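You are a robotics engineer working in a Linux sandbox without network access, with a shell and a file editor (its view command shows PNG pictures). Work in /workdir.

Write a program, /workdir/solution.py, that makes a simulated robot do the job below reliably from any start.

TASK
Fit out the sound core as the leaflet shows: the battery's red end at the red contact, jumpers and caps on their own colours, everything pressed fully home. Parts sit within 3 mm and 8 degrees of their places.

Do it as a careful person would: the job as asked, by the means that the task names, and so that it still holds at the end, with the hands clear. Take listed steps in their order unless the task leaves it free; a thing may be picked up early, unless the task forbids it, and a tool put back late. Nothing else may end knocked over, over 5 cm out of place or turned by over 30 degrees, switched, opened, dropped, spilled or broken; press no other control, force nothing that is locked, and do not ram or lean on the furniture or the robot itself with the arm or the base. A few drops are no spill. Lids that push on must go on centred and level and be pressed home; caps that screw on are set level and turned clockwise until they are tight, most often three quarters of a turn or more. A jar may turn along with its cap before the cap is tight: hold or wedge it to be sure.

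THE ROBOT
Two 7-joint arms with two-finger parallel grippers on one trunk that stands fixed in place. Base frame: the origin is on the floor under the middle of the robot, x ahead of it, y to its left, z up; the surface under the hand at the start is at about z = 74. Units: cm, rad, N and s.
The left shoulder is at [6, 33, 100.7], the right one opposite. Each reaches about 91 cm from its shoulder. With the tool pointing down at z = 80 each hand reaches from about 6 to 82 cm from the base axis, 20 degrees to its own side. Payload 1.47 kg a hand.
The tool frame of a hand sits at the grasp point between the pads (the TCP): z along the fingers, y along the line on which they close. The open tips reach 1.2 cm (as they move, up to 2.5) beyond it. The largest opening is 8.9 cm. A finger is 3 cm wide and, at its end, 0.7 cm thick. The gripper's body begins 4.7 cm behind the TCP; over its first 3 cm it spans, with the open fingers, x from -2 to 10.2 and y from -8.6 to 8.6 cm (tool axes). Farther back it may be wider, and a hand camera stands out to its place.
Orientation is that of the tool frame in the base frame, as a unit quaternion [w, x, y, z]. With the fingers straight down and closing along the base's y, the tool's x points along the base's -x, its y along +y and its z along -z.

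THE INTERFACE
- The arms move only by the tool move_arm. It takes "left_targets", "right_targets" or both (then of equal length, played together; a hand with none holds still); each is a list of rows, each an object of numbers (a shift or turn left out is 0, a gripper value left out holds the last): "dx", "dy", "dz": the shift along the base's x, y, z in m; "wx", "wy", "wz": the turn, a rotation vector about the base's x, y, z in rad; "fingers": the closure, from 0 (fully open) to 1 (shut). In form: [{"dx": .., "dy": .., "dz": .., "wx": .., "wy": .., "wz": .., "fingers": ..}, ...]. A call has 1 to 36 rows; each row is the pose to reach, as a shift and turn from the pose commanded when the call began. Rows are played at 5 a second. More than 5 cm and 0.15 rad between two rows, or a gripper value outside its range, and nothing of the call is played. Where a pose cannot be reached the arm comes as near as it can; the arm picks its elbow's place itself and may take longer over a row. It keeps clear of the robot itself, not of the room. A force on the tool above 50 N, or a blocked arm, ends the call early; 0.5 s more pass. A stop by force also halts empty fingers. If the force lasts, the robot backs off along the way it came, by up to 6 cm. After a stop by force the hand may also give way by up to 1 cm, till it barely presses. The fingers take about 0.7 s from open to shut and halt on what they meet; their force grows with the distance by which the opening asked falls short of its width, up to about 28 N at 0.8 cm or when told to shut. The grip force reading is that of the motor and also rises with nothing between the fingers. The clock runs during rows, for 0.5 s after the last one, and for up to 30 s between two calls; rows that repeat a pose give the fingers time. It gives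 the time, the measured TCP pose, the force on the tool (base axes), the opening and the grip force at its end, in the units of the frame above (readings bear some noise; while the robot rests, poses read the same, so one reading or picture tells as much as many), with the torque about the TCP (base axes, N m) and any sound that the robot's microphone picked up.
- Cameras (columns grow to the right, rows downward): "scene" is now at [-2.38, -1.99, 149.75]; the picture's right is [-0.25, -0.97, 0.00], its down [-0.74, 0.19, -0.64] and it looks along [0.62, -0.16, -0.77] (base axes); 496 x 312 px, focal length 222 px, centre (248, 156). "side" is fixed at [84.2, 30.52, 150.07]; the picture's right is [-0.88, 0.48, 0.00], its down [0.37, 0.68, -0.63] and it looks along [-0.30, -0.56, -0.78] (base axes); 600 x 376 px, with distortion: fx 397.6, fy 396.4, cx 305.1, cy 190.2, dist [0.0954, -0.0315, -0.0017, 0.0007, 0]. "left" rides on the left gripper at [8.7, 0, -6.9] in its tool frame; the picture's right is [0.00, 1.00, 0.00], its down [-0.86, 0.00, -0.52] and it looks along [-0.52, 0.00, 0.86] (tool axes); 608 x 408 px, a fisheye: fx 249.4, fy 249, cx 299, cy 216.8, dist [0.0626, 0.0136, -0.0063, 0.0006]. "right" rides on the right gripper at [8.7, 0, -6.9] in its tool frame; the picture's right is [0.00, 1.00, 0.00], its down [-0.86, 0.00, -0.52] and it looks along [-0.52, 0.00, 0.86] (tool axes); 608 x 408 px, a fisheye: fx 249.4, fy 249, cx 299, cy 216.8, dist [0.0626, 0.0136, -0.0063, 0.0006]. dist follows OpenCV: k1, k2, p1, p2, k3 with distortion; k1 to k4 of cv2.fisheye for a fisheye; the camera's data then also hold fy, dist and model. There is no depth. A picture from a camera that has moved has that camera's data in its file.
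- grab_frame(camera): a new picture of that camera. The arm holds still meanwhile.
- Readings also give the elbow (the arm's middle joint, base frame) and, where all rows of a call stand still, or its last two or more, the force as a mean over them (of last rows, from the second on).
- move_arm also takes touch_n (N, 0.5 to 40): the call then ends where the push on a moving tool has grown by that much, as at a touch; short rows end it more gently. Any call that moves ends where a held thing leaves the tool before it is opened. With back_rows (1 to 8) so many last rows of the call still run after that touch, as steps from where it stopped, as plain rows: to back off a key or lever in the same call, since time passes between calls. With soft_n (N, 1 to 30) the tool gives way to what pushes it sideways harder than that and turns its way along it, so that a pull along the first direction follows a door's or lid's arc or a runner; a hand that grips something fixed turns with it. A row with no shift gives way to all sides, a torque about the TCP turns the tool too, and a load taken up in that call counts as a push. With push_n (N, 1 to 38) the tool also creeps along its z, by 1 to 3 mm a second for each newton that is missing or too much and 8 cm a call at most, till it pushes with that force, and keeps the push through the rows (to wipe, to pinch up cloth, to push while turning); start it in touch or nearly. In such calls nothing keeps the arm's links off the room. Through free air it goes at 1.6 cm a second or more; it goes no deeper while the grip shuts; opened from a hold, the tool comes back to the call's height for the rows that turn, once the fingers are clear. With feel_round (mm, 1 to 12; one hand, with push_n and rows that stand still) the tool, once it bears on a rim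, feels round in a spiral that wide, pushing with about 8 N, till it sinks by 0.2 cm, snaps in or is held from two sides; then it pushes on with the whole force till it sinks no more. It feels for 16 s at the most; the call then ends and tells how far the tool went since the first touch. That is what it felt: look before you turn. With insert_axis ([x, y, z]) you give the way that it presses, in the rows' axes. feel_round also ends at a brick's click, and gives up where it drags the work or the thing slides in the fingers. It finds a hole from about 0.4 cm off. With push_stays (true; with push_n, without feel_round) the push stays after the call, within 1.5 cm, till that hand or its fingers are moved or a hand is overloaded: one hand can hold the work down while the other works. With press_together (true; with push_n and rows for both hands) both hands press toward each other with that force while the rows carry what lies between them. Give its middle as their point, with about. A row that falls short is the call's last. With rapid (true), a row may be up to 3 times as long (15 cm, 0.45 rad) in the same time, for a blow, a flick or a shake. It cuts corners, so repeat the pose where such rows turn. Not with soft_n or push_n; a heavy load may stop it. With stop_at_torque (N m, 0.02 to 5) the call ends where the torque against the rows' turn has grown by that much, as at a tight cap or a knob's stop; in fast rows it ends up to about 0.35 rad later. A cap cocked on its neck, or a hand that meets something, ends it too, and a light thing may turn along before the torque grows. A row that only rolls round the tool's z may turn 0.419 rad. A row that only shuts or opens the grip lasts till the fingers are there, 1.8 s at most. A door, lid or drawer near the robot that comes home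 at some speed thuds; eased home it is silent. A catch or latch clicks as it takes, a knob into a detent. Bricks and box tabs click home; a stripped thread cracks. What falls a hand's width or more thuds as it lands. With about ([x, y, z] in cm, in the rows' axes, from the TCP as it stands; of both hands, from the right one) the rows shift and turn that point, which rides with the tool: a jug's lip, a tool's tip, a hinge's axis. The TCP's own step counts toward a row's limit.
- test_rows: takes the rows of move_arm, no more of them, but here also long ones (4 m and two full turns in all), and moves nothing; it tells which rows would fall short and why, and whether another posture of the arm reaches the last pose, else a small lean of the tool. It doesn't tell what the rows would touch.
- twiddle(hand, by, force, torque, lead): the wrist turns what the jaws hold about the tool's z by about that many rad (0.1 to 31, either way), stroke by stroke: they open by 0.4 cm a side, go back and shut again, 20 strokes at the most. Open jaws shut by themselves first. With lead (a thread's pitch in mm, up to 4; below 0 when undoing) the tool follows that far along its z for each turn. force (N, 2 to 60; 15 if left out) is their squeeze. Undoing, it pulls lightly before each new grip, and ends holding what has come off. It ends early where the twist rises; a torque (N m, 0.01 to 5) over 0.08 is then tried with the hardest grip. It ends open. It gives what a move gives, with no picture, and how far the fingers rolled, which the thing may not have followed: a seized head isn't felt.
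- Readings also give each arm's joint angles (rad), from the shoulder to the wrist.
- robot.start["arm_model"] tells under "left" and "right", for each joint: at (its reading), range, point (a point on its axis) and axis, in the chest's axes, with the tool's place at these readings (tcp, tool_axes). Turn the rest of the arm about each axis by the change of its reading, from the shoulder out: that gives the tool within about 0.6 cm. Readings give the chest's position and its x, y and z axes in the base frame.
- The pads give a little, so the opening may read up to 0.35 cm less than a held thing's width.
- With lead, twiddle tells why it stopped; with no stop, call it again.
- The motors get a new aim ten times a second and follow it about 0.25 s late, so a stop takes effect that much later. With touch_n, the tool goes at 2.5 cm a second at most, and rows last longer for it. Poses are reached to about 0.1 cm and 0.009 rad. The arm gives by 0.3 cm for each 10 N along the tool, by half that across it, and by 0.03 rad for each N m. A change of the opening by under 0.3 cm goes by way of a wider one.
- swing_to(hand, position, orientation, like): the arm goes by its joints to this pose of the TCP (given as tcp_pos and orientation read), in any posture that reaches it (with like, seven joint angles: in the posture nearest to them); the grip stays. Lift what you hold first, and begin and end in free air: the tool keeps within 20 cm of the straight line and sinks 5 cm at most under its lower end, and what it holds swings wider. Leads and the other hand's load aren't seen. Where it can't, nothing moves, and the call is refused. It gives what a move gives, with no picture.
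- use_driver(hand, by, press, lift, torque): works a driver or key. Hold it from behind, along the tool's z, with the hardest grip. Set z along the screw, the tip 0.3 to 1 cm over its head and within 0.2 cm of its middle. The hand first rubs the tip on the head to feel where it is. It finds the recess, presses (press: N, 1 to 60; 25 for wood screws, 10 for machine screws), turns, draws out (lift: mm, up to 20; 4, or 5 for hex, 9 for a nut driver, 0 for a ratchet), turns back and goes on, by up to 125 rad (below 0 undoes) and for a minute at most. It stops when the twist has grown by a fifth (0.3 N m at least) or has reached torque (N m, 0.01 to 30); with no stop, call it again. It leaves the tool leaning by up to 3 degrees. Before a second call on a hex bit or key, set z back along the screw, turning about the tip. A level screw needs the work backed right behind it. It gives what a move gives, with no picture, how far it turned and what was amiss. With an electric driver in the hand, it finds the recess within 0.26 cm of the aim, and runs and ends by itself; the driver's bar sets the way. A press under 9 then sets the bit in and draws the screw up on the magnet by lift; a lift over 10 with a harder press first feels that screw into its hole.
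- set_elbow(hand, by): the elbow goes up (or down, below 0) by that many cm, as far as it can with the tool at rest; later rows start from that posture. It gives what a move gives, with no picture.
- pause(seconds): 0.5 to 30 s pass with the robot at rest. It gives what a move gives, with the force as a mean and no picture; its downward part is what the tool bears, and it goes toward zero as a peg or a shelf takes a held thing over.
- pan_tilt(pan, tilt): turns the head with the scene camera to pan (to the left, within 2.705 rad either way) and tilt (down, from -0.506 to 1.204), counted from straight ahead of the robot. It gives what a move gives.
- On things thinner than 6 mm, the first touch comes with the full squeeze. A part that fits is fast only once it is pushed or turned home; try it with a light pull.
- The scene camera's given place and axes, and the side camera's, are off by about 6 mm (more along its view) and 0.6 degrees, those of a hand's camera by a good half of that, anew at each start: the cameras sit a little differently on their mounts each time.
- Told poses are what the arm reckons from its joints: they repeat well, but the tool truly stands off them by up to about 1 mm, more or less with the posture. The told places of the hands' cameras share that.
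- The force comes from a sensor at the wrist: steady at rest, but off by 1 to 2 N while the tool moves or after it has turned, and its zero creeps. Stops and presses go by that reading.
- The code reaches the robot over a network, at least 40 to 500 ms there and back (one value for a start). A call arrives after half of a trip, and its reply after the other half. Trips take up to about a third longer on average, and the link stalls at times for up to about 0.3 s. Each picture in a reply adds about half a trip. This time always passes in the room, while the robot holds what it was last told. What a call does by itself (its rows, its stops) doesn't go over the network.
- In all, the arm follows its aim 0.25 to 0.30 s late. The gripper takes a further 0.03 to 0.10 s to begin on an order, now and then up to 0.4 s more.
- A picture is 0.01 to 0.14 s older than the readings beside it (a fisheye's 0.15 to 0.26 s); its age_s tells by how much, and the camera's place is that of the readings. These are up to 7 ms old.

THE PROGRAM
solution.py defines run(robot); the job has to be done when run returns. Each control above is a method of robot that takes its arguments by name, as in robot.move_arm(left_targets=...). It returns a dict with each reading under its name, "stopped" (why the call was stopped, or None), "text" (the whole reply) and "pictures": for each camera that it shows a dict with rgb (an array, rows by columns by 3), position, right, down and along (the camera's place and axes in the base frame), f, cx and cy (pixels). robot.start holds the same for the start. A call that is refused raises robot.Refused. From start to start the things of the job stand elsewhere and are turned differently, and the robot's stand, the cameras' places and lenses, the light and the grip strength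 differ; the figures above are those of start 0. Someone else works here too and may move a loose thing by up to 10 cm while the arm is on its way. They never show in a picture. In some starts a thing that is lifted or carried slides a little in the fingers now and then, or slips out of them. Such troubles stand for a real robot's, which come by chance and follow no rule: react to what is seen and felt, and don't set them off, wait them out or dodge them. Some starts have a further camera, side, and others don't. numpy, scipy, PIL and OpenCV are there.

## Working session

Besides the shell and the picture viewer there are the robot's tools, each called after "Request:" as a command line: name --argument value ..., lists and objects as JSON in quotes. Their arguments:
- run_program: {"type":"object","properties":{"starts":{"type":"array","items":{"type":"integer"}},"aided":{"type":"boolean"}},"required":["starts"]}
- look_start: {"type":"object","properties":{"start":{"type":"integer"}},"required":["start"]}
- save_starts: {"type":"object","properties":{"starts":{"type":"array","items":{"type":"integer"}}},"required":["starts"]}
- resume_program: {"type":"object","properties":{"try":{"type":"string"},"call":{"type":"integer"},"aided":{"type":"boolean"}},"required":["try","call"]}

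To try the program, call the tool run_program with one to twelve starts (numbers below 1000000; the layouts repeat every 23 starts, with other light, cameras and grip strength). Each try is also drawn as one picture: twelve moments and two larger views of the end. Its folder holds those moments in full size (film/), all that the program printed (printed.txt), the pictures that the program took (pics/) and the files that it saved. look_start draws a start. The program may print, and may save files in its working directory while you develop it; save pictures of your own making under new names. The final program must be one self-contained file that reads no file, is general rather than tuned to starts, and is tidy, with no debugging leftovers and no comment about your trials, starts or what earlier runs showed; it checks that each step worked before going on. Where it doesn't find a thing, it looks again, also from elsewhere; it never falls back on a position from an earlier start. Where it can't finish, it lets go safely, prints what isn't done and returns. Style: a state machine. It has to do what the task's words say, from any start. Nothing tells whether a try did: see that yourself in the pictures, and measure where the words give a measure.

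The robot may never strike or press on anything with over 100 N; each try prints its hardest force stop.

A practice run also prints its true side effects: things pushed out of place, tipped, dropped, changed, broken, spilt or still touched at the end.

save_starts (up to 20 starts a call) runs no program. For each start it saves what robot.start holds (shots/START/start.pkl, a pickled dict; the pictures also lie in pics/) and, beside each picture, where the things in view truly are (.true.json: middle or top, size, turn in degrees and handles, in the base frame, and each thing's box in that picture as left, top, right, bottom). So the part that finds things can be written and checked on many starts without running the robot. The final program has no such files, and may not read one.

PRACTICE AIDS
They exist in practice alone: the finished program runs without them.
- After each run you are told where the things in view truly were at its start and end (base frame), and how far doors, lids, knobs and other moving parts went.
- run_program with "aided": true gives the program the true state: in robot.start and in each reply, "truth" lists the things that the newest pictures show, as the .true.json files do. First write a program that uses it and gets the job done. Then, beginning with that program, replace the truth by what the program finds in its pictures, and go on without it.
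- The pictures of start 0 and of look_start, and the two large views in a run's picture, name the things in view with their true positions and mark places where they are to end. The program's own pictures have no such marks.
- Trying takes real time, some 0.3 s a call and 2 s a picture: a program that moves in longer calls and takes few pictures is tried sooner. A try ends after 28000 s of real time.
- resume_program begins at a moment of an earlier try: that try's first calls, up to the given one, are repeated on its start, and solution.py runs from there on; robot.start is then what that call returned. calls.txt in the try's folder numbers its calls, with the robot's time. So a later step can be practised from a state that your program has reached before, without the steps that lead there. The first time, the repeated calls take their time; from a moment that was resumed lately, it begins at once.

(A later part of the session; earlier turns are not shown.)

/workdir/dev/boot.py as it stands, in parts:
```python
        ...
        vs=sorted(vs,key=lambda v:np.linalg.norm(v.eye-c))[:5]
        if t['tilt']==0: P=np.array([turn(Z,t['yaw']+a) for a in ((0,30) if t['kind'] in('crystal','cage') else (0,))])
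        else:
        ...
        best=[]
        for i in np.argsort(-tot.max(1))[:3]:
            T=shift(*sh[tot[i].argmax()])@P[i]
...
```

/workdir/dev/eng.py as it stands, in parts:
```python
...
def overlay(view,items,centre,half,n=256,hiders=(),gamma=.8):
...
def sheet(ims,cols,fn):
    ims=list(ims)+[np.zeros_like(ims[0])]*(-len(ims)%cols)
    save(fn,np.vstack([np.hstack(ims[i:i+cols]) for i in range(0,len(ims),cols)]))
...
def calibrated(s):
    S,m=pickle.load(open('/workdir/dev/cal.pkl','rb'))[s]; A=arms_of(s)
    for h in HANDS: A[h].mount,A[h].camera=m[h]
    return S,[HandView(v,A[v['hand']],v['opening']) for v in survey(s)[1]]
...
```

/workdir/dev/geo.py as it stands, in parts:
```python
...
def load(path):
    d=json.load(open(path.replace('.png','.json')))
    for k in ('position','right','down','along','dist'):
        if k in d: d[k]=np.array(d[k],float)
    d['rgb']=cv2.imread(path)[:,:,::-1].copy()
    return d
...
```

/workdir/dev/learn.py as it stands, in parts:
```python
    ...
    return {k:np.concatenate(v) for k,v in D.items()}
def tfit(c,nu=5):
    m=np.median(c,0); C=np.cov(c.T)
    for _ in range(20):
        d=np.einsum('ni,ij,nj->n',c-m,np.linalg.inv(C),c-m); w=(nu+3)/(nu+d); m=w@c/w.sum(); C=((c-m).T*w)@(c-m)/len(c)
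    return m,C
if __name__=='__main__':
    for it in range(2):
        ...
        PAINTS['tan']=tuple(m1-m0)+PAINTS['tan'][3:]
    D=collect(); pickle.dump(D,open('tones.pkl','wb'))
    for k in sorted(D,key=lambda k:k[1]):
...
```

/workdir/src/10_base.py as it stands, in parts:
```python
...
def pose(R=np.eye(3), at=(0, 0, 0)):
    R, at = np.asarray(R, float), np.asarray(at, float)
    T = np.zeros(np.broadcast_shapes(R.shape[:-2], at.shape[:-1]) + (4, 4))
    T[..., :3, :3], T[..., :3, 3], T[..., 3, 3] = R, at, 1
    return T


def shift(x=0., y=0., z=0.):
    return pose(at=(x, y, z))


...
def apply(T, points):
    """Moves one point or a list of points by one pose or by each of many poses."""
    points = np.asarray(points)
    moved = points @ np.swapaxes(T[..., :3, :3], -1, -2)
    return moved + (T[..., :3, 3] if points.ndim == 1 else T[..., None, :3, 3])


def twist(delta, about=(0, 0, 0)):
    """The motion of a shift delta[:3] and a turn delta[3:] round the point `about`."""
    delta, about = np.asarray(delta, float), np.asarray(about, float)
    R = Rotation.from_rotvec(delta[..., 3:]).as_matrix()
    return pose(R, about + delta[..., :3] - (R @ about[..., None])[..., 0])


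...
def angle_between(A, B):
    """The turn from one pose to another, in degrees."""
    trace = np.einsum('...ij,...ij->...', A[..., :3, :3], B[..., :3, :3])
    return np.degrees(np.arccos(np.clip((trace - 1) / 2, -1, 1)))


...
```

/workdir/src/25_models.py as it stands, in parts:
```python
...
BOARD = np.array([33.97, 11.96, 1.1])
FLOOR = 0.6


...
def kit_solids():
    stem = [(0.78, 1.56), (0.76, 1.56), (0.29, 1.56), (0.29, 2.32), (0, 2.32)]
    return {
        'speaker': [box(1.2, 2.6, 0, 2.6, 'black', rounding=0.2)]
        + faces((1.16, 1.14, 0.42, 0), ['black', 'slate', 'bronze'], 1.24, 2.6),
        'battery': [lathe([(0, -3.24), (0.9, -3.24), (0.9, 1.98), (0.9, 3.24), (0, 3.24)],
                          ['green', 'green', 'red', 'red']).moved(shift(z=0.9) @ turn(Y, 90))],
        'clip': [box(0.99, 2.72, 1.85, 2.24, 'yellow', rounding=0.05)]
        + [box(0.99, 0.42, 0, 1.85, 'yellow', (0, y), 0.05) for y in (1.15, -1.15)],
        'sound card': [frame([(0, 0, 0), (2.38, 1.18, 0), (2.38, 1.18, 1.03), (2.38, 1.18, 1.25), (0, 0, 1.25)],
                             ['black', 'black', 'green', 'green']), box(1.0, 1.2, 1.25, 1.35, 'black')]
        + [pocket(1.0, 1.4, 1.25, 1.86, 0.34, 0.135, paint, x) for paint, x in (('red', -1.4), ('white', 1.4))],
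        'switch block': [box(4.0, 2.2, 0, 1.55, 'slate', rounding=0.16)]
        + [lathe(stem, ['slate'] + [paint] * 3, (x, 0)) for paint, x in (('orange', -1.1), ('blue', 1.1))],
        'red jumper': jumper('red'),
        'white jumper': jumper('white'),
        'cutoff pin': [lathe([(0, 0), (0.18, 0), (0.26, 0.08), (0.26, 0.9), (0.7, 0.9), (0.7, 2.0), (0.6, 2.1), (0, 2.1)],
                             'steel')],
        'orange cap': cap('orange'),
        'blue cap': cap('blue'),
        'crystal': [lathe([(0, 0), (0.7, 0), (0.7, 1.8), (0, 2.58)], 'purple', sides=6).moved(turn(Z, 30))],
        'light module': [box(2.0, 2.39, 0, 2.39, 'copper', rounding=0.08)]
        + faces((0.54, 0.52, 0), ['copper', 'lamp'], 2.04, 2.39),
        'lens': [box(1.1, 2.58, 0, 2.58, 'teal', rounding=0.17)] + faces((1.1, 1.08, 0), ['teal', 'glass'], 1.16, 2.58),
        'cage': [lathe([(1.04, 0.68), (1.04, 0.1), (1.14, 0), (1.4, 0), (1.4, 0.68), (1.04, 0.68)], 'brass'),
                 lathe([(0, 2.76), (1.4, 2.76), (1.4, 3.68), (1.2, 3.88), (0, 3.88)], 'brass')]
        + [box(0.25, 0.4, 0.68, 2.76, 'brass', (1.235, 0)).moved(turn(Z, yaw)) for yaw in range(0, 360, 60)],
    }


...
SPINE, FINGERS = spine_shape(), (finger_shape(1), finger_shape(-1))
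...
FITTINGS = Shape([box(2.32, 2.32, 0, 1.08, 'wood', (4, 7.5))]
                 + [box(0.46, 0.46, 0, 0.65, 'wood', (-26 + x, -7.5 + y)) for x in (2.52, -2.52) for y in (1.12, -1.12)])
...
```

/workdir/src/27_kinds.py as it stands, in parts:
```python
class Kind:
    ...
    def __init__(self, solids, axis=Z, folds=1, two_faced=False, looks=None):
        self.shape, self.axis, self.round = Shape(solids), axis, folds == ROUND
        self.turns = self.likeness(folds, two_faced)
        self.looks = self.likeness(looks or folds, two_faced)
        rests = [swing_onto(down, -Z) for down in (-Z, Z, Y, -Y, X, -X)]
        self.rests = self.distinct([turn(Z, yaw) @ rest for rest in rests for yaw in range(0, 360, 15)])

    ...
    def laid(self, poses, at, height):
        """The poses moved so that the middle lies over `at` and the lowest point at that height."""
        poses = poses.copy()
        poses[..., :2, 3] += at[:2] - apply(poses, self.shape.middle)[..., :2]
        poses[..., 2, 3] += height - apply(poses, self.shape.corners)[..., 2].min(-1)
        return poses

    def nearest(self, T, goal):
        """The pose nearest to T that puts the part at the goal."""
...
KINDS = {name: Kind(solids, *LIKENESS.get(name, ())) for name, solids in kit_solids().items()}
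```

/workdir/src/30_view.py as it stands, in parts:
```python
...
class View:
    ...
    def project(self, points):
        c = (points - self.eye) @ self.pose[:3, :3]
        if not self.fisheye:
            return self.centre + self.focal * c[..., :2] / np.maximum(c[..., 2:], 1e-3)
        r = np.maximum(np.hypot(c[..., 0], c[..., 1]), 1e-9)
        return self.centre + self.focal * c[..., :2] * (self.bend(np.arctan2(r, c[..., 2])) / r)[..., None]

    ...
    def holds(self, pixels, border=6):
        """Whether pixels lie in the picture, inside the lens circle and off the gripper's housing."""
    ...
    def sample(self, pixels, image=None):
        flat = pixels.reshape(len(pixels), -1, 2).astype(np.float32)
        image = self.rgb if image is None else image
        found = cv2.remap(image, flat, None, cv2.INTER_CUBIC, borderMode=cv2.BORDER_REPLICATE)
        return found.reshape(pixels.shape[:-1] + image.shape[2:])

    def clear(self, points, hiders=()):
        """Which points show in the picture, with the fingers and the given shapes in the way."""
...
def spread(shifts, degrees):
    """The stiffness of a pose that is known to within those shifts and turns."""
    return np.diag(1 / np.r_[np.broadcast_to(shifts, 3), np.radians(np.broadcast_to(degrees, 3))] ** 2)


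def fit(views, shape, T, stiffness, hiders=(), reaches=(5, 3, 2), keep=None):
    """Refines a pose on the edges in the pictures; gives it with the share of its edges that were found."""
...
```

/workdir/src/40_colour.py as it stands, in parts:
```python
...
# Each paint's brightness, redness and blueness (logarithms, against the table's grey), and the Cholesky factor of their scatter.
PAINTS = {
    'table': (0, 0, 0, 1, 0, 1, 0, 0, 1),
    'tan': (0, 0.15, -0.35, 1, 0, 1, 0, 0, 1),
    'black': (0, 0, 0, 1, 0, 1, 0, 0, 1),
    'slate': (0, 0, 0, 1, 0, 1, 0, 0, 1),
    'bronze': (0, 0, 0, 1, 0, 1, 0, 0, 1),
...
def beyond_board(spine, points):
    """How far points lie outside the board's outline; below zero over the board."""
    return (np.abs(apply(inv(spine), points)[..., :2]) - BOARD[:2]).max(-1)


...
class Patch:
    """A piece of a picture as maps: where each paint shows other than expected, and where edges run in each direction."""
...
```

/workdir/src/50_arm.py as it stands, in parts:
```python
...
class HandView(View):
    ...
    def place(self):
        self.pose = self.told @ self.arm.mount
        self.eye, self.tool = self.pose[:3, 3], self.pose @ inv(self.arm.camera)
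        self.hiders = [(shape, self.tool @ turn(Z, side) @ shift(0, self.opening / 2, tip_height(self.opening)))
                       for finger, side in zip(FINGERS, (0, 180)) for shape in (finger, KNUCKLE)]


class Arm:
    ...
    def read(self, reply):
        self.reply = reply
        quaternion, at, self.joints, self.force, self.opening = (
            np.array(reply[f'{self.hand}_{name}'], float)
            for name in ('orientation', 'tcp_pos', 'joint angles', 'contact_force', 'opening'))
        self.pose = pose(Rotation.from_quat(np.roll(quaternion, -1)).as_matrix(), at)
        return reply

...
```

```bash
cd /workdir/dev; cat > learn2.py <<'E'
from eng import *
import re
exec(open('learn.py').read().split("def tfit")[1].split("if __name__")[0].join(["def tfit",""]))
D=pickle.load(open('tones.pkl','rb')); skip=sys.argv[1:]
lines=''
for p in PAINTS:
    cs=[c for (n,q),c in D.items() if q==p and (n not in ('sound card','switch block') or not skip or p=='slate')]
    c=np.concatenate([x[np.random.choice(len(x),min(len(x),5000),replace=False)] for x in cs])
    m,C=tfit(c); C+=np.diag([.1,.018,.018])**2
    if p=='table': m*=0
    L=np.linalg.cholesky(C)[np.tril_indices(3)]
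    lines+=f"    '{p}': ({', '.join(f'{x:.2f}' for x in m)}, {', '.join(f'{x:.3f}' for x in L)}),\n".replace('-0.00,','0.00,').replace('-0.000','0.000')
s=open('/workdir/src/40_colour.py').read(); a=s.index('PAINTS = {\n')+11; b=s.index('}\n',a)
open('/workdir/src/40_colour.py','w').write(s[:a]+lines+s[b:]); print(lines)
E
python learn2.py skip
sed -i "/for n in p.colour/d" boot.py; sed -i "s/if t\['tilt'\]==0: P=np.array(\[turn(Z,t\['yaw'\]+a) for a in ((0,30) if t\['kind'\] in('crystal','cage') else (0,))\])/if t['tilt']==0: P=np.array([turn(Z,t['yaw'])])/; s/np.argsort(-tot.max(1))\[:3\]/np.argsort(-tot.max(1))[:1]/" boot.py; python boot.py; python learn.py; python learn2.py
```

```text
    'table': (0.00, 0.00, 0.00, 0.156, 0.000, 0.022, 0.004, -0.003, 0.021),
    'tan': (-0.07, 0.12, -0.24, 0.159, 0.000, 0.021, 0.006, -0.004, 0.025),
    'black': (-0.90, 0.02, -0.03, 0.377, -0.001, 0.056, 0.020, -0.068, 0.062),
    'slate': (-0.70, 0.01, 0.01, 0.331, -0.009, 0.112, 0.043, -0.124, 0.061),
    'bronze': (-0.46, 0.06, -0.10, 0.259, -0.015, 0.050, 0.034, -0.074, 0.050),
    'green': (-0.75, -0.52, -0.50, 0.294, 0.004, 0.192, 0.037, 0.073, 0.075),
    'red': (-0.74, 0.87, -0.11, 0.332, -0.029, 0.259, 0.042, 0.027, 0.082),
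    'yellow': (-0.31, 0.16, -0.85, 0.393, -0.015, 0.036, 0.027, -0.161, 0.214),
    'white': (0.09, 0.03, -0.03, 0.381, 0.005, 0.035, 0.021, -0.030, 0.034),
    'orange': (-0.49, 0.55, -0.64, 0.403, -0.021, 0.083, 0.086, -0.130, 0.082),
    'blue': (-0.59, -0.28, 0.45, 0.323, 0.001, 0.139, 0.006, -0.129, 0.061),
    'steel': (-0.25, 0.05, -0.08, 0.292, 0.000, 0.065, 0.039, -0.077, 0.058),
    'purple': (-0.60, 0.36, 0.58, 0.298, 0.005, 0.101, 0.052, 0.192, 0.116),
    'copper': (-0.83, 0.60, -0.55, 0.400, -0.087, 0.148, 0.106, -0.141, 0.124),
    'lamp': (-0.47, 0.21, -0.68, 0.352, -0.043, 0.082, 0.030, -0.011, 0.127),
    'teal': (-0.49, -0.42, -0.01, 0.324, 0.039, 0.270, 0.012, -0.056, 0.051),
    'glass': (-0.36, -0.15, -0.08, 0.269, -0.005, 0.057, 0.019, -0.046, 0.043),
    'brass': (-0.67, 0.23, -0.57, 0.322, -0.020, 0.062, 0.056, -0.120, 0.103),
    'grey': (0.01, 0.02, -0.02, 0.291, 0.005, 0.026, 0.009, -0.010, 0.026),
    'wood': (-0.05, 0.21, -0.30, 0.294, -0.001, 0.026, 0.022, -0.018, 0.033),

0 speaker:0.68 lens:0.69 light m:0.64 crystal:0.58[0] cage:0.61[0] battery:0.69 clip:0.63 clip:0.56 sound c:0.66 red jum:0.62 white j:0.52 cutoff :0.66 switch :0.70 orange :0.73 blue ca:0.71
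1 speaker:0.61 lens:0.76 light m:0.68 crystal:0.59[0] cage:0.63[0] battery:0.71 clip:0.61 clip:0.59 sound c:0.63 red jum:0.59 white j:0.62 cutoff :0.56 switch :0.67 orange :0.74 blue ca:0.70
2 speaker:0.75 lens:0.64 light m:0.56 crystal:0.61[0] cage:0.63[0] battery:0.74 clip:0.70 clip:0.74 sound c:0.67 red jum:0.68 white j:0.56 cutoff :0.65 switch :0.73 orange :0.78 blue ca:0.75
3 speaker:0.67 lens:0.69 light m:0.66 crystal:0.66[0] cage:0.72[0] battery:0.65 clip:0.66 clip:0.55 sound c:0.58 red jum:0.58 white j:0.54 cutoff :0.70 switch :0.70 orange :0.71 blue ca:0.77
4 speaker:0.67 lens:0.68 light m:0.68 crystal:0.59[0] cage:0.56[24] battery:0.75 clip:0.72 clip:0.74 sound c:0.72 red jum:0.75 white j:0.65 cutoff :0.64 switch :0.63 orange :0.79 blue ca:0.76
5 speaker:0.71 lens:0.61 light m:0.69 crystal:0.51[0] cage:0.60[0] battery:0.56 clip:0.71 clip:0.57 sound c:0.56 red jum:0.68 white j:0.52 cutoff :0.59 switch :0.64 orange :0.72 blue ca:0.69
6 speaker:0.49 lens:0.70 light m:0.75 crystal:0.49[0] cage:0.51[1] battery:0.61 clip:0.52 clip:0.63 sound c:0.55 red jum:0.57 white j:0.47 cutoff :0.56 switch :0.60 orange :0.73 blue ca:0.71
8 speaker:0.73 lens:0.73 light m:0.68 crystal:0.59[0] cage:0.63[0] battery:0.68 clip:0.65 clip:0.66 sound c:0.67 red jum:0.66 white j:0.66 cutoff :0.62 switch :0.69 orange :0.77 blue ca:0.80
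9 speaker:0.69 lens:0.65 light m:0.68 crystal:0.61[0] cage:0.58[0] battery:0.72 clip:0.70 clip:0.70 sound c:0.72 red jum:0.67 white j:0.63 cutoff :0.63 switch :0.71 orange :0.71 blue ca:0.64
11 speaker:0.57 lens:0.68 light m:0.73 crystal:0.60[0] cage:0.51[0] battery:0.61 clip:0.65 clip:0.60 sound c:0.56 red jum:0.60 white j:0.48 cutoff :0.49 switch :0.75 orange :0.70 blue ca:0.68
13 speaker:0.65 lens:0.71 light m:0.83 crystal:0.55[0] cage:0.71[0] battery:0.62 clip:0.66 clip:0.66 sound c:0.63 red jum:0.59 white j:0.61 cutoff :0.62 switch :0.69 orange :0.81 blue ca:0.80
14 speaker:0.70 lens:0.68 light m:0.62 crystal:0.52[0] cage:0.51[0] battery:0.69 clip:0.58 clip:0.70 sound c:0.61 red jum:0.51 white j:0.45 cutoff :0.62 switch :0.60 orange :0.71 blue ca:0.61
16 speaker:0.74 lens:0.79 light m:0.77 crystal:0.70[0] cage:0.70[30] battery:0.64 clip:0.70 clip:0.65 sound c:0.71 red jum:0.59 white j:0.68 cutoff :0.69 switch :0.15 orange :0.83 blue ca:0.72
19 speaker:0.69 lens:0.55 light m:0.65 crystal:0.38[0] cage:0.62[0] battery:0.61 clip:0.57 clip:0.70 sound c:0.62 red jum:0.53 white j:0.43 cutoff :0.41 switch :0.52 orange :0.70 blue ca:0.71
[-0.022 -0.001  0.   ] [-0.074  0.122 -0.239]
[-0.015  0.     0.   ] [-0.066  0.123 -0.239]
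('sound card', 'black') 4286 [-1.3   0.   -0.11] [0.28 0.11 0.1 ]
('speaker', 'black') 5206 [-0.88  0.02 -0.04] [0.35 0.05 0.09]
('spine', 'black') 421 [-1.15  0.   -0.01] [0.37 0.03 0.03]
('blue cap', 'black') 7 [-1.13 -0.52  0.63] [0.25 0.19 0.14]
('switch block', 'blue') 1218 [-0.6  -0.36  0.5 ] [0.26 0.15 0.11]
('blue cap', 'blue') 1308 [-0.58 -0.28  0.44] [0.29 0.14 0.14]
('spine', 'brass') 620 [-0.52  0.18 -0.43] [0.23 0.05 0.15]
('cage', 'brass') 6375 [-0.68  0.24 -0.6 ] [0.32 0.06 0.17]
('speaker', 'bronze') 184 [-0.45  0.05 -0.09] [0.25 0.05 0.1 ]
('light module', 'copper') 7009 [-0.83  0.6  -0.55] [0.39 0.17 0.21]
('lens', 'glass') 889 [-0.34 -0.15 -0.08] [0.25 0.05 0.06]
('sound card', 'green') 3411 [-0.88 -0.25 -0.28] [0.29 0.27 0.1 ]
('battery', 'green') 8358 [-0.74 -0.52 -0.5 ] [0.27 0.19 0.11]
('spine', 'grey') 22602 [-0.    0.02 -0.02] [0.28 0.02 0.02]
('light module', 'lamp') 318 [-0.51  0.21 -0.67] [0.29 0.09 0.14]
('orange cap', 'orange') 1583 [-0.49  0.54 -0.64] [0.38 0.08 0.17]
('switch block', 'orange') 1260 [-0.41  0.55 -0.56] [0.28 0.1  0.26]
('crystal', 'purple') 2531 [-0.6   0.36  0.59] [0.28 0.1  0.22]
('sound card', 'red') 2742 [-0.9   0.86 -0.14] [0.34 0.28 0.1 ]
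('spine', 'red') 480 [-0.89  0.67 -0.03] [0.3  0.25 0.03]
('red jumper', 'red') 3391 [-0.73  0.9  -0.12] [0.33 0.23 0.1 ]
('battery', 'red') 1867 [-0.71  0.89 -0.09] [0.28 0.29 0.09]
('switch block', 'slate') 8971 [-0.65  0.01  0.02] [0.31 0.14 0.17]
('speaker', 'slate') 1203 [-0.76  0.02 -0.03] [0.33 0.05 0.08]
('spine', 'steel') 529 [-0.22  0.01 -0.01] [0.3  0.05 0.03]
('cutoff pin', 'steel') 1976 [-0.27  0.07 -0.12] [0.26 0.06 0.11]
('bg', 'table') 39133 [-0.02  0.    0.  ] [0.12 0.01 0.01]
('bg', 'tan') 39897 [-0.06  0.12 -0.24] [0.12 0.01 0.02]
('lens', 'teal') 3295 [-0.48 -0.42 -0.01] [0.31 0.27 0.07]
('sound card', 'white') 2619 [ 0.03  0.   -0.02] [0.31 0.04 0.04]
('white jumper', 'white') 4938 [ 0.1   0.03 -0.03] [0.36 0.03 0.05]
('spine', 'wood') 4488 [-0.01  0.2  -0.28] [0.2  0.02 0.03]
('fit', 'wood') 11840 [-0.1   0.21 -0.31] [0.34 0.02 0.04]
('clip', 'yellow') 7845 [-0.32  0.16 -0.85] [0.38 0.04 0.26]
    'table': (0.00, 0.00, 0.00, 0.154, 0.000, 0.022, 0.004, -0.003, 0.021),
    'tan': (-0.06, 0.12, -0.24, 0.158, 0.000, 0.021, 0.006, -0.004, 0.024),
    'black': (-1.07, 0.02, -0.06, 0.392, -0.004, 0.072, 0.034, -0.041, 0.087),
    'slate': (-0.69, 0.01, 0.01, 0.331, -0.007, 0.117, 0.041, -0.127, 0.063),
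    'bronze': (-0.45, 0.05, -0.09, 0.272, -0.017, 0.050, 0.037, -0.075, 0.048),
    'green': (-0.79, -0.40, -0.41, 0.312, 0.006, 0.258, 0.024, 0.098, 0.109),
    'red': (-0.79, 0.87, -0.11, 0.343, -0.048, 0.260, 0.044, 0.035, 0.083),
    'yellow': (-0.32, 0.16, -0.85, 0.395, -0.016, 0.037, 0.025, -0.159, 0.211),
    'white': (0.08, 0.02, -0.02, 0.355, 0.009, 0.037, 0.018, -0.023, 0.035),
    'orange': (-0.44, 0.55, -0.60, 0.353, -0.040, 0.087, 0.120, -0.152, 0.101),
    'blue': (-0.58, -0.32, 0.47, 0.280, 0.042, 0.138, -0.025, -0.108, 0.057),
    'steel': (-0.25, 0.05, -0.09, 0.287, 0.000, 0.065, 0.041, -0.078, 0.059),
    'purple': (-0.60, 0.36, 0.59, 0.300, 0.005, 0.102, 0.052, 0.186, 0.112),
    'copper': (-0.82, 0.60, -0.54, 0.404, -0.088, 0.149, 0.105, -0.141, 0.125),
    'lamp': (-0.51, 0.21, -0.67, 0.310, -0.035, 0.086, 0.036, -0.011, 0.135),
    'teal': (-0.48, -0.42, -0.01, 0.324, 0.042, 0.272, 0.011, -0.053, 0.050),
    'glass': (-0.34, -0.15, -0.08, 0.267, -0.006, 0.056, 0.018, -0.045, 0.043),
    'brass': (-0.66, 0.23, -0.58, 0.328, -0.020, 0.065, 0.060, -0.124, 0.103),
    'grey': (-0.01, 0.02, -0.02, 0.293, 0.006, 0.026, 0.008, -0.011, 0.027),
    'wood': (-0.05, 0.21, -0.30, 0.289, -0.002, 0.026, 0.021, -0.018, 0.033),
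```

```bash
cd /workdir; cat > src/44_search.py <<'E'


# ---------------------------------------------------------------- finding parts

def lattice(x, y, z, step):
    """Shifts in even steps, up to that far either way along each axis."""
    return np.array(list(itertools.product(*[np.arange(-round(r / step), round(r / step) + 1) * step for r in (x, y, z)])))


def ground_height(spine, points):
    return spine[2, 3] - BOARD[2] * (beyond_board(spine, points) > 0)


def hints(views, spine, known, kinds):
    """For each kind, the places in the work area where its paints and unexplained edges gather; the likeliest first."""
    cell = 0.4
    local = np.stack(np.meshgrid(np.arange(-54, 54, cell), np.arange(-30, 26, cell), 0), -1)[:, :, 0]
    grid = apply(spine, local)
    grid[..., 2] = ground_height(spine, grid) + 0.9
    free = (local[..., 1] < LEAFLET[1] - 1) | (np.abs(local[..., 0]) > LEAFLET[0] + 2)
    votes, count = {kind: 0 for kind in kinds}, 0
    for view in views:
        patch, pixels = Patch(view, spine, known), view.project(grid)
        weight = free * (view.sample(pixels, np.float32(patch.shown)) > 0.9) * view.holds(pixels)
        weight = weight * np.minimum(1, 22 / np.linalg.norm(grid - view.eye, axis=-1)) ** 4
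        edges = np.maximum(patch.edges.max(0), 0) * ~patch.busy
        for kind in kinds:
            colour = np.max([patch.colour[paint] for paint in kind.tells], 0).clip(0)
            votes[kind] += weight * view.sample(pixels, np.float32(colour + edges * kind.faint))
        count += weight
    found = {}
    for kind in kinds:
        vote = cv2.GaussianBlur(votes[kind] / (count + 0.3), (0, 0), 0.4 * kind.shape.radius / cell)
        peaks = (vote == cv2.dilate(vote, np.ones((7, 7)))) & (vote > 0.08)
        found[kind] = grid[peaks][np.argsort(-vote[peaks])][:6]
    return found


def views_of(views, at, count):
    """The nearest pictures that show a place whole."""
    around = at + lattice(1.2, 1.2, 0, 1.2)
    seen = [view for view in views if np.linalg.norm(view.eye - at) < 42 and view.clear(around).mean() > 0.7]
    return sorted(seen, key=lambda view: np.linalg.norm(view.eye - at))[:count]


class Search:
    """Matches one kind of part against what some pictures show round a place."""

    def __init__(self, kind, at, reach, views, spine, known):
        self.kind, self.at, self.reach, self.views, self.spine = kind, at, reach, views, spine
        self.near = [(shape, T) for shape, T in known if np.linalg.norm(apply(T, shape.middle) - at) < shape.radius + 9]
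        size = reach + kind.shape.radius
        self.patches = [Patch(view, spine, self.near, at + lattice(size, size, size, size) * [1, 1, 0.7]) for view in views]

    def best(self, poses, shifts, count):
        """The best few of the poses, each at its best shift."""
        scores = sum(patch.scores(self.kind, poses, shifts)[0] for patch in self.patches)
        kept = []
        for k in np.argsort(-scores.max(1)):
            T = shift(*shifts[scores[k].argmax()]) @ poses[k]
            if all(angle_between(other, T @ self.kind.looks).min() > 25 or abs(other[2, 3] - T[2, 3]) > 0.9 for other in kept):
                kept.append(T)
                if len(kept) == count:
                    break
        return kept

    def rate(self, T):
        """A pose's score, its share of the most that it could be, and the pose."""
        score, most = np.sum([[value.item() for value in patch.scores(self.kind, T[None], np.zeros((1, 3)), self.near)]
                              for patch in self.patches], 0)
        return score, score / max(most, 1), T

    def refine(self, T, stiffness):
        return self.rate(fit(self.views, self.kind.shape, T, stiffness, self.near, (4, 2, 2))[0])

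    def lying(self):
        """The likeliest pose of a part that lies there, flat or leaning on something, and its quality."""
        kind, size = self.kind, self.kind.shape.radius + self.reach
        levels = np.unique(ground_height(self.spine, self.at + lattice(size, size, 0, size)))
        poses = np.concatenate([kind.laid(kind.rests, self.at, level) for level in levels])
        flat = self.best(poses, lattice(self.reach, self.reach, 0, 0.15), 3)
        found = [self.refine(T, spread((0.3, 0.3, 0.02), (0.3, 0.3, 10))) for T in flat]
        score, quality, T = max(found, key=lambda item: item[0])
        if len(levels) > 1 or quality < 0.45:
            for T in flat:
                for degrees, reach in ((16, 0.6), (9, 0.3)):
                    turns = twist(np.c_[np.zeros((27, 3)), np.radians(lattice(degrees, degrees, degrees, degrees))],
                                  apply(T, kind.shape.middle))
                    T = self.best(turns @ T, lattice(reach, reach, reach, 0.15), 1)[0]
                score, quality, T = self.refine(T, spread(0.3, 10))
                found.append((score - 0.05 * abs(score), quality, T))
        return max(found, key=lambda item: item[0])[1:]
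E
python - <<'E'
p='/workdir/src/27_kinds.py'; s=open(p).read()
s=s.replace("        rests = [swing","""        self.tells = [paint for paint in self.shape.paint_names if paint == 'slate' or (self.shape.skin_paint == paint).mean() > 0.08]
        self.faint = self.tells[0] in ('steel', 'white')
        rests = [swing""")
open(p,'w').write(s)
p='/workdir/src/25_models.py'; s=open(p).read()
s=s.replace("FLOOR = 0.6","FLOOR = 0.6\nLEAFLET = (21, 18.2)")
open(p,'w').write(s)
E
cd dev; cat > s1.py <<'E'
from eng import *
boot=pickle.load(open('boot.pkl','rb'))
passes=[['battery','sound card','switch block','light module','cage','lens','crystal','clip','clip'],['speaker','red jumper','orange cap','blue cap'],['white jumper','cutoff pin']]
def err(k,T,G):
    return np.linalg.norm(apply(T,k.shape.middle)-apply(G,k.shape.middle)),angle_between(k.nearest(T,G),T)
for s in eval(sys.argv[1]):
    S,V=calibrated(s); known=[(SPINE,S),(FITTINGS,S)]; t0=time.time(); line=[]; th=0
    far=V[:6]+V[10:16]
    for names in passes:
        t=time.time(); H=hints(far,S,known,{KINDS[n] for n in names}); th+=time.time()-t
        for n in names:
            k=KINDS[n]; res=[]
            for j,at in enumerate(H[k]):
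                if any(np.linalg.norm((apply(T,sh.middle)-at)[:2])<1.2 for sh,T in known[2:]): continue
                vs=views_of(V,at,4)
                if not vs: continue
                q,T=Search(k,at,.7+.25*k.shape.radius,vs,S,known).lying(); res.append((q,j,T))
                if q>.45: break
            if not res: line.append(f'{n}:NONE'); continue
            q,j,T=max(res,key=lambda r:r[0]); known.append((k.shape,T))
            e=min(err(k,T,G) for t,G,a,i in boot[s] if t['kind']==n)
            line.append(f"{n[:7]}:{q:.2f}"+(f'#{j}' if j else '')+(f'({max(r[0] for r in res if r[1]!=j):.2f})' if len(res)>1 else '')+(f'!!{e[0]:.2f}/{e[1]:.0f}' if e[0]>.15 or e[1]>5 else ''))
    print(s,' '.join(line),f't={time.time()-t0:.0f} hints {th:.0f}',flush=True)
E
(python s1.py "SURVEYED[:7]" > o1.txt &  python s1.py "SURVEYED[7:]" > o2.txt; wait); cat o1.txt o2.txt
```

```text
0 battery:0.83 sound c:0.60#1 switch :0.47#1(0.45) light m:0.71 cage:0.70 lens:0.67 crystal:0.67 clip:0.61 clip:0.53#1 speaker:0.70 red jum:0.71 orange :0.71 blue ca:0.72 white j:0.54 cutoff :0.40(-0.02) t=46 hints 13
1 battery:0.83 sound c:0.55#1 switch :0.45#1(0.23) light m:0.73 cage:0.69 lens:0.65 crystal:0.69 clip:0.69 clip:0.65#1 speaker:0.63 red jum:0.66 orange :0.75 blue ca:0.71 white j:0.44(0.08)!!0.07/178 cutoff :0.31(-0.05) t=62 hints 14
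2 battery:0.83 sound c:0.58 switch :0.58 light m:0.66 cage:0.68 lens:0.62 crystal:0.67 clip:0.71 clip:0.70#1 speaker:0.56 red jum:0.75 orange :0.77 blue ca:0.74 white j:0.37#1(0.35)!!22.45/75 cutoff :0.41(0.10) t=43 hints 13
3 battery:0.84 sound c:0.48 switch :0.53 light m:0.55 cage:0.57!!0.12/180 lens:0.68 crystal:0.67 clip:0.54 clip:0.66#1 speaker:0.62!!0.11/6 red jum:0.73 orange :0.75!!0.05/11 blue ca:0.75 white j:0.45 cutoff :0.38(0.13) t=42 hints 13
4 battery:0.82 sound c:0.56#1 switch :0.62 light m:0.55 cage:0.55 lens:0.70 crystal:0.67 clip:0.69 clip:0.68#1 speaker:0.61 red jum:0.72 orange :0.75 blue ca:0.74 white j:0.32(0.04) cutoff :0.38(0.02) t=45 hints 12
5 battery:0.81 sound c:0.50 switch :0.48 light m:0.63 cage:0.65 lens:0.63 crystal:0.63 clip:0.63 clip:0.65#1 speaker:0.61 red jum:0.69 orange :0.74 blue ca:0.71 white j:0.61 cutoff :0.25#1(0.15) t=35 hints 11
6 battery:0.78 sound c:0.46#1 switch :0.39(0.24) light m:0.73 cage:0.54 lens:0.68 crystal:0.67 clip:0.72 clip:0.68#1 speaker:0.55 red jum:0.69 orange :0.75 blue ca:0.75 white j:0.25(0.20)!!0.07/6 cutoff :0.33(0.11) t=54 hints 14
8 battery:0.79 sound c:0.61 switch :0.59 light m:0.71 cage:0.63 lens:0.67 crystal:0.64 clip:0.65 clip:0.69#1 speaker:0.68 red jum:0.66!!0.08/179 orange :0.75 blue ca:0.74!!0.03/180 white j:0.63 cutoff :0.32(0.30) t=39 hints 14
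9 battery:0.84 sound c:0.62 switch :0.52#2(0.20) light m:0.76 cage:0.58 lens:0.71 crystal:0.71 clip:0.65 clip:0.69#1 speaker:0.35(0.22)!!0.73/91 red jum:0.75 orange :0.74 blue ca:0.74 white j:0.59 cutoff :0.46 t=43 hints 12
11 battery:0.84 sound c:0.49#1 switch :0.51#1(0.09) light m:0.72 cage:0.62 lens:0.67 crystal:0.69 clip:0.58 clip:0.65#1 speaker:0.56 red jum:0.69 orange :0.70 blue ca:0.72!!0.07/7 white j:0.34(0.07) cutoff :0.04#2(-0.03)!!0.22/160 t=60 hints 14
13 battery:0.78 sound c:0.51 switch :0.50 light m:0.60 cage:0.63 lens:0.65 crystal:0.63 clip:0.66 clip:0.61#1 speaker:0.16#1(-0.05) red jum:0.70 orange :0.72 blue ca:0.77 white j:0.61 cutoff :0.46#1 t=46 hints 13
14 battery:0.78 sound c:0.57 switch :0.51 light m:0.76 cage:0.59 lens:0.63 crystal:0.64 clip:0.65 clip:0.68#1 speaker:0.67 red jum:0.65 orange :0.73 blue ca:0.69 white j:0.36#2(0.36)!!15.40/108 cutoff :0.41(0.11) t=45 hints 12
16 battery:0.69 sound c:0.58#1(-0.39) switch :0.28(0.22)!!43.50/169 light m:0.73 cage:0.65 lens:0.66 crystal:0.69 clip:0.70 clip:0.69#1 speaker:-0.04#2(-0.31)!!62.97/18 red jum:0.72 orange :0.76 blue ca:0.59 white j:0.53 cutoff :0.41(-0.06) t=62 hints 12
19 battery:0.74 sound c:0.50 switch :0.48#1(0.24) light m:0.72 cage:0.65 lens:0.63 crystal:0.57!!0.27/7 clip:0.60 clip:0.66#1 speaker:0.62 red jum:0.70 orange :0.68 blue ca:0.70#1 white j:0.25#2(0.21)!!67.62/111 cutoff :0.31(0.11)!!0.17/8 t=44 hints 11
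```

```bash
cd /workdir/dev; cat > v4.py <<'E'
from eng import *
boot=pickle.load(open('boot.pkl','rb'))
ims=[]
for s,n in eval(sys.argv[1]):
    S,V=calibrated(s); k=KINDS[n]
    T=[G for t,G,a,i in boot[s] if t['kind']==n][0]; c=apply(T,k.shape.middle)
    vs=views_of(V,c,4)
    for v in vs+vs[:1]*(4-len(vs)):
        ims.append(overlay(v,[],c,3,200,gamma=1))
        p=Patch(v,S,[(SPINE,S),(FITTINGS,S)]); rgb=v.rgb
        m=np.max([p.colour[q] for q in k.tells],0); v.rgb=np.dstack([m*127+128,m*127+128,np.maximum(p.edges.max(0),0)*340]).astype(np.float32)
        ims.append(overlay(v,[],c,3,200,gamma=1)); v.rgb=rgb
sheet(ims,8,'/workdir/pics/a.png')
E
python v4.py "[(9,'speaker'),(13,'speaker'),(16,'speaker'),(2,'white jumper'),(14,'white jumper'),(19,'white jumper'),(11,'cutoff pin'),(6,'white jumper')]"
```

```text
(no output)
```

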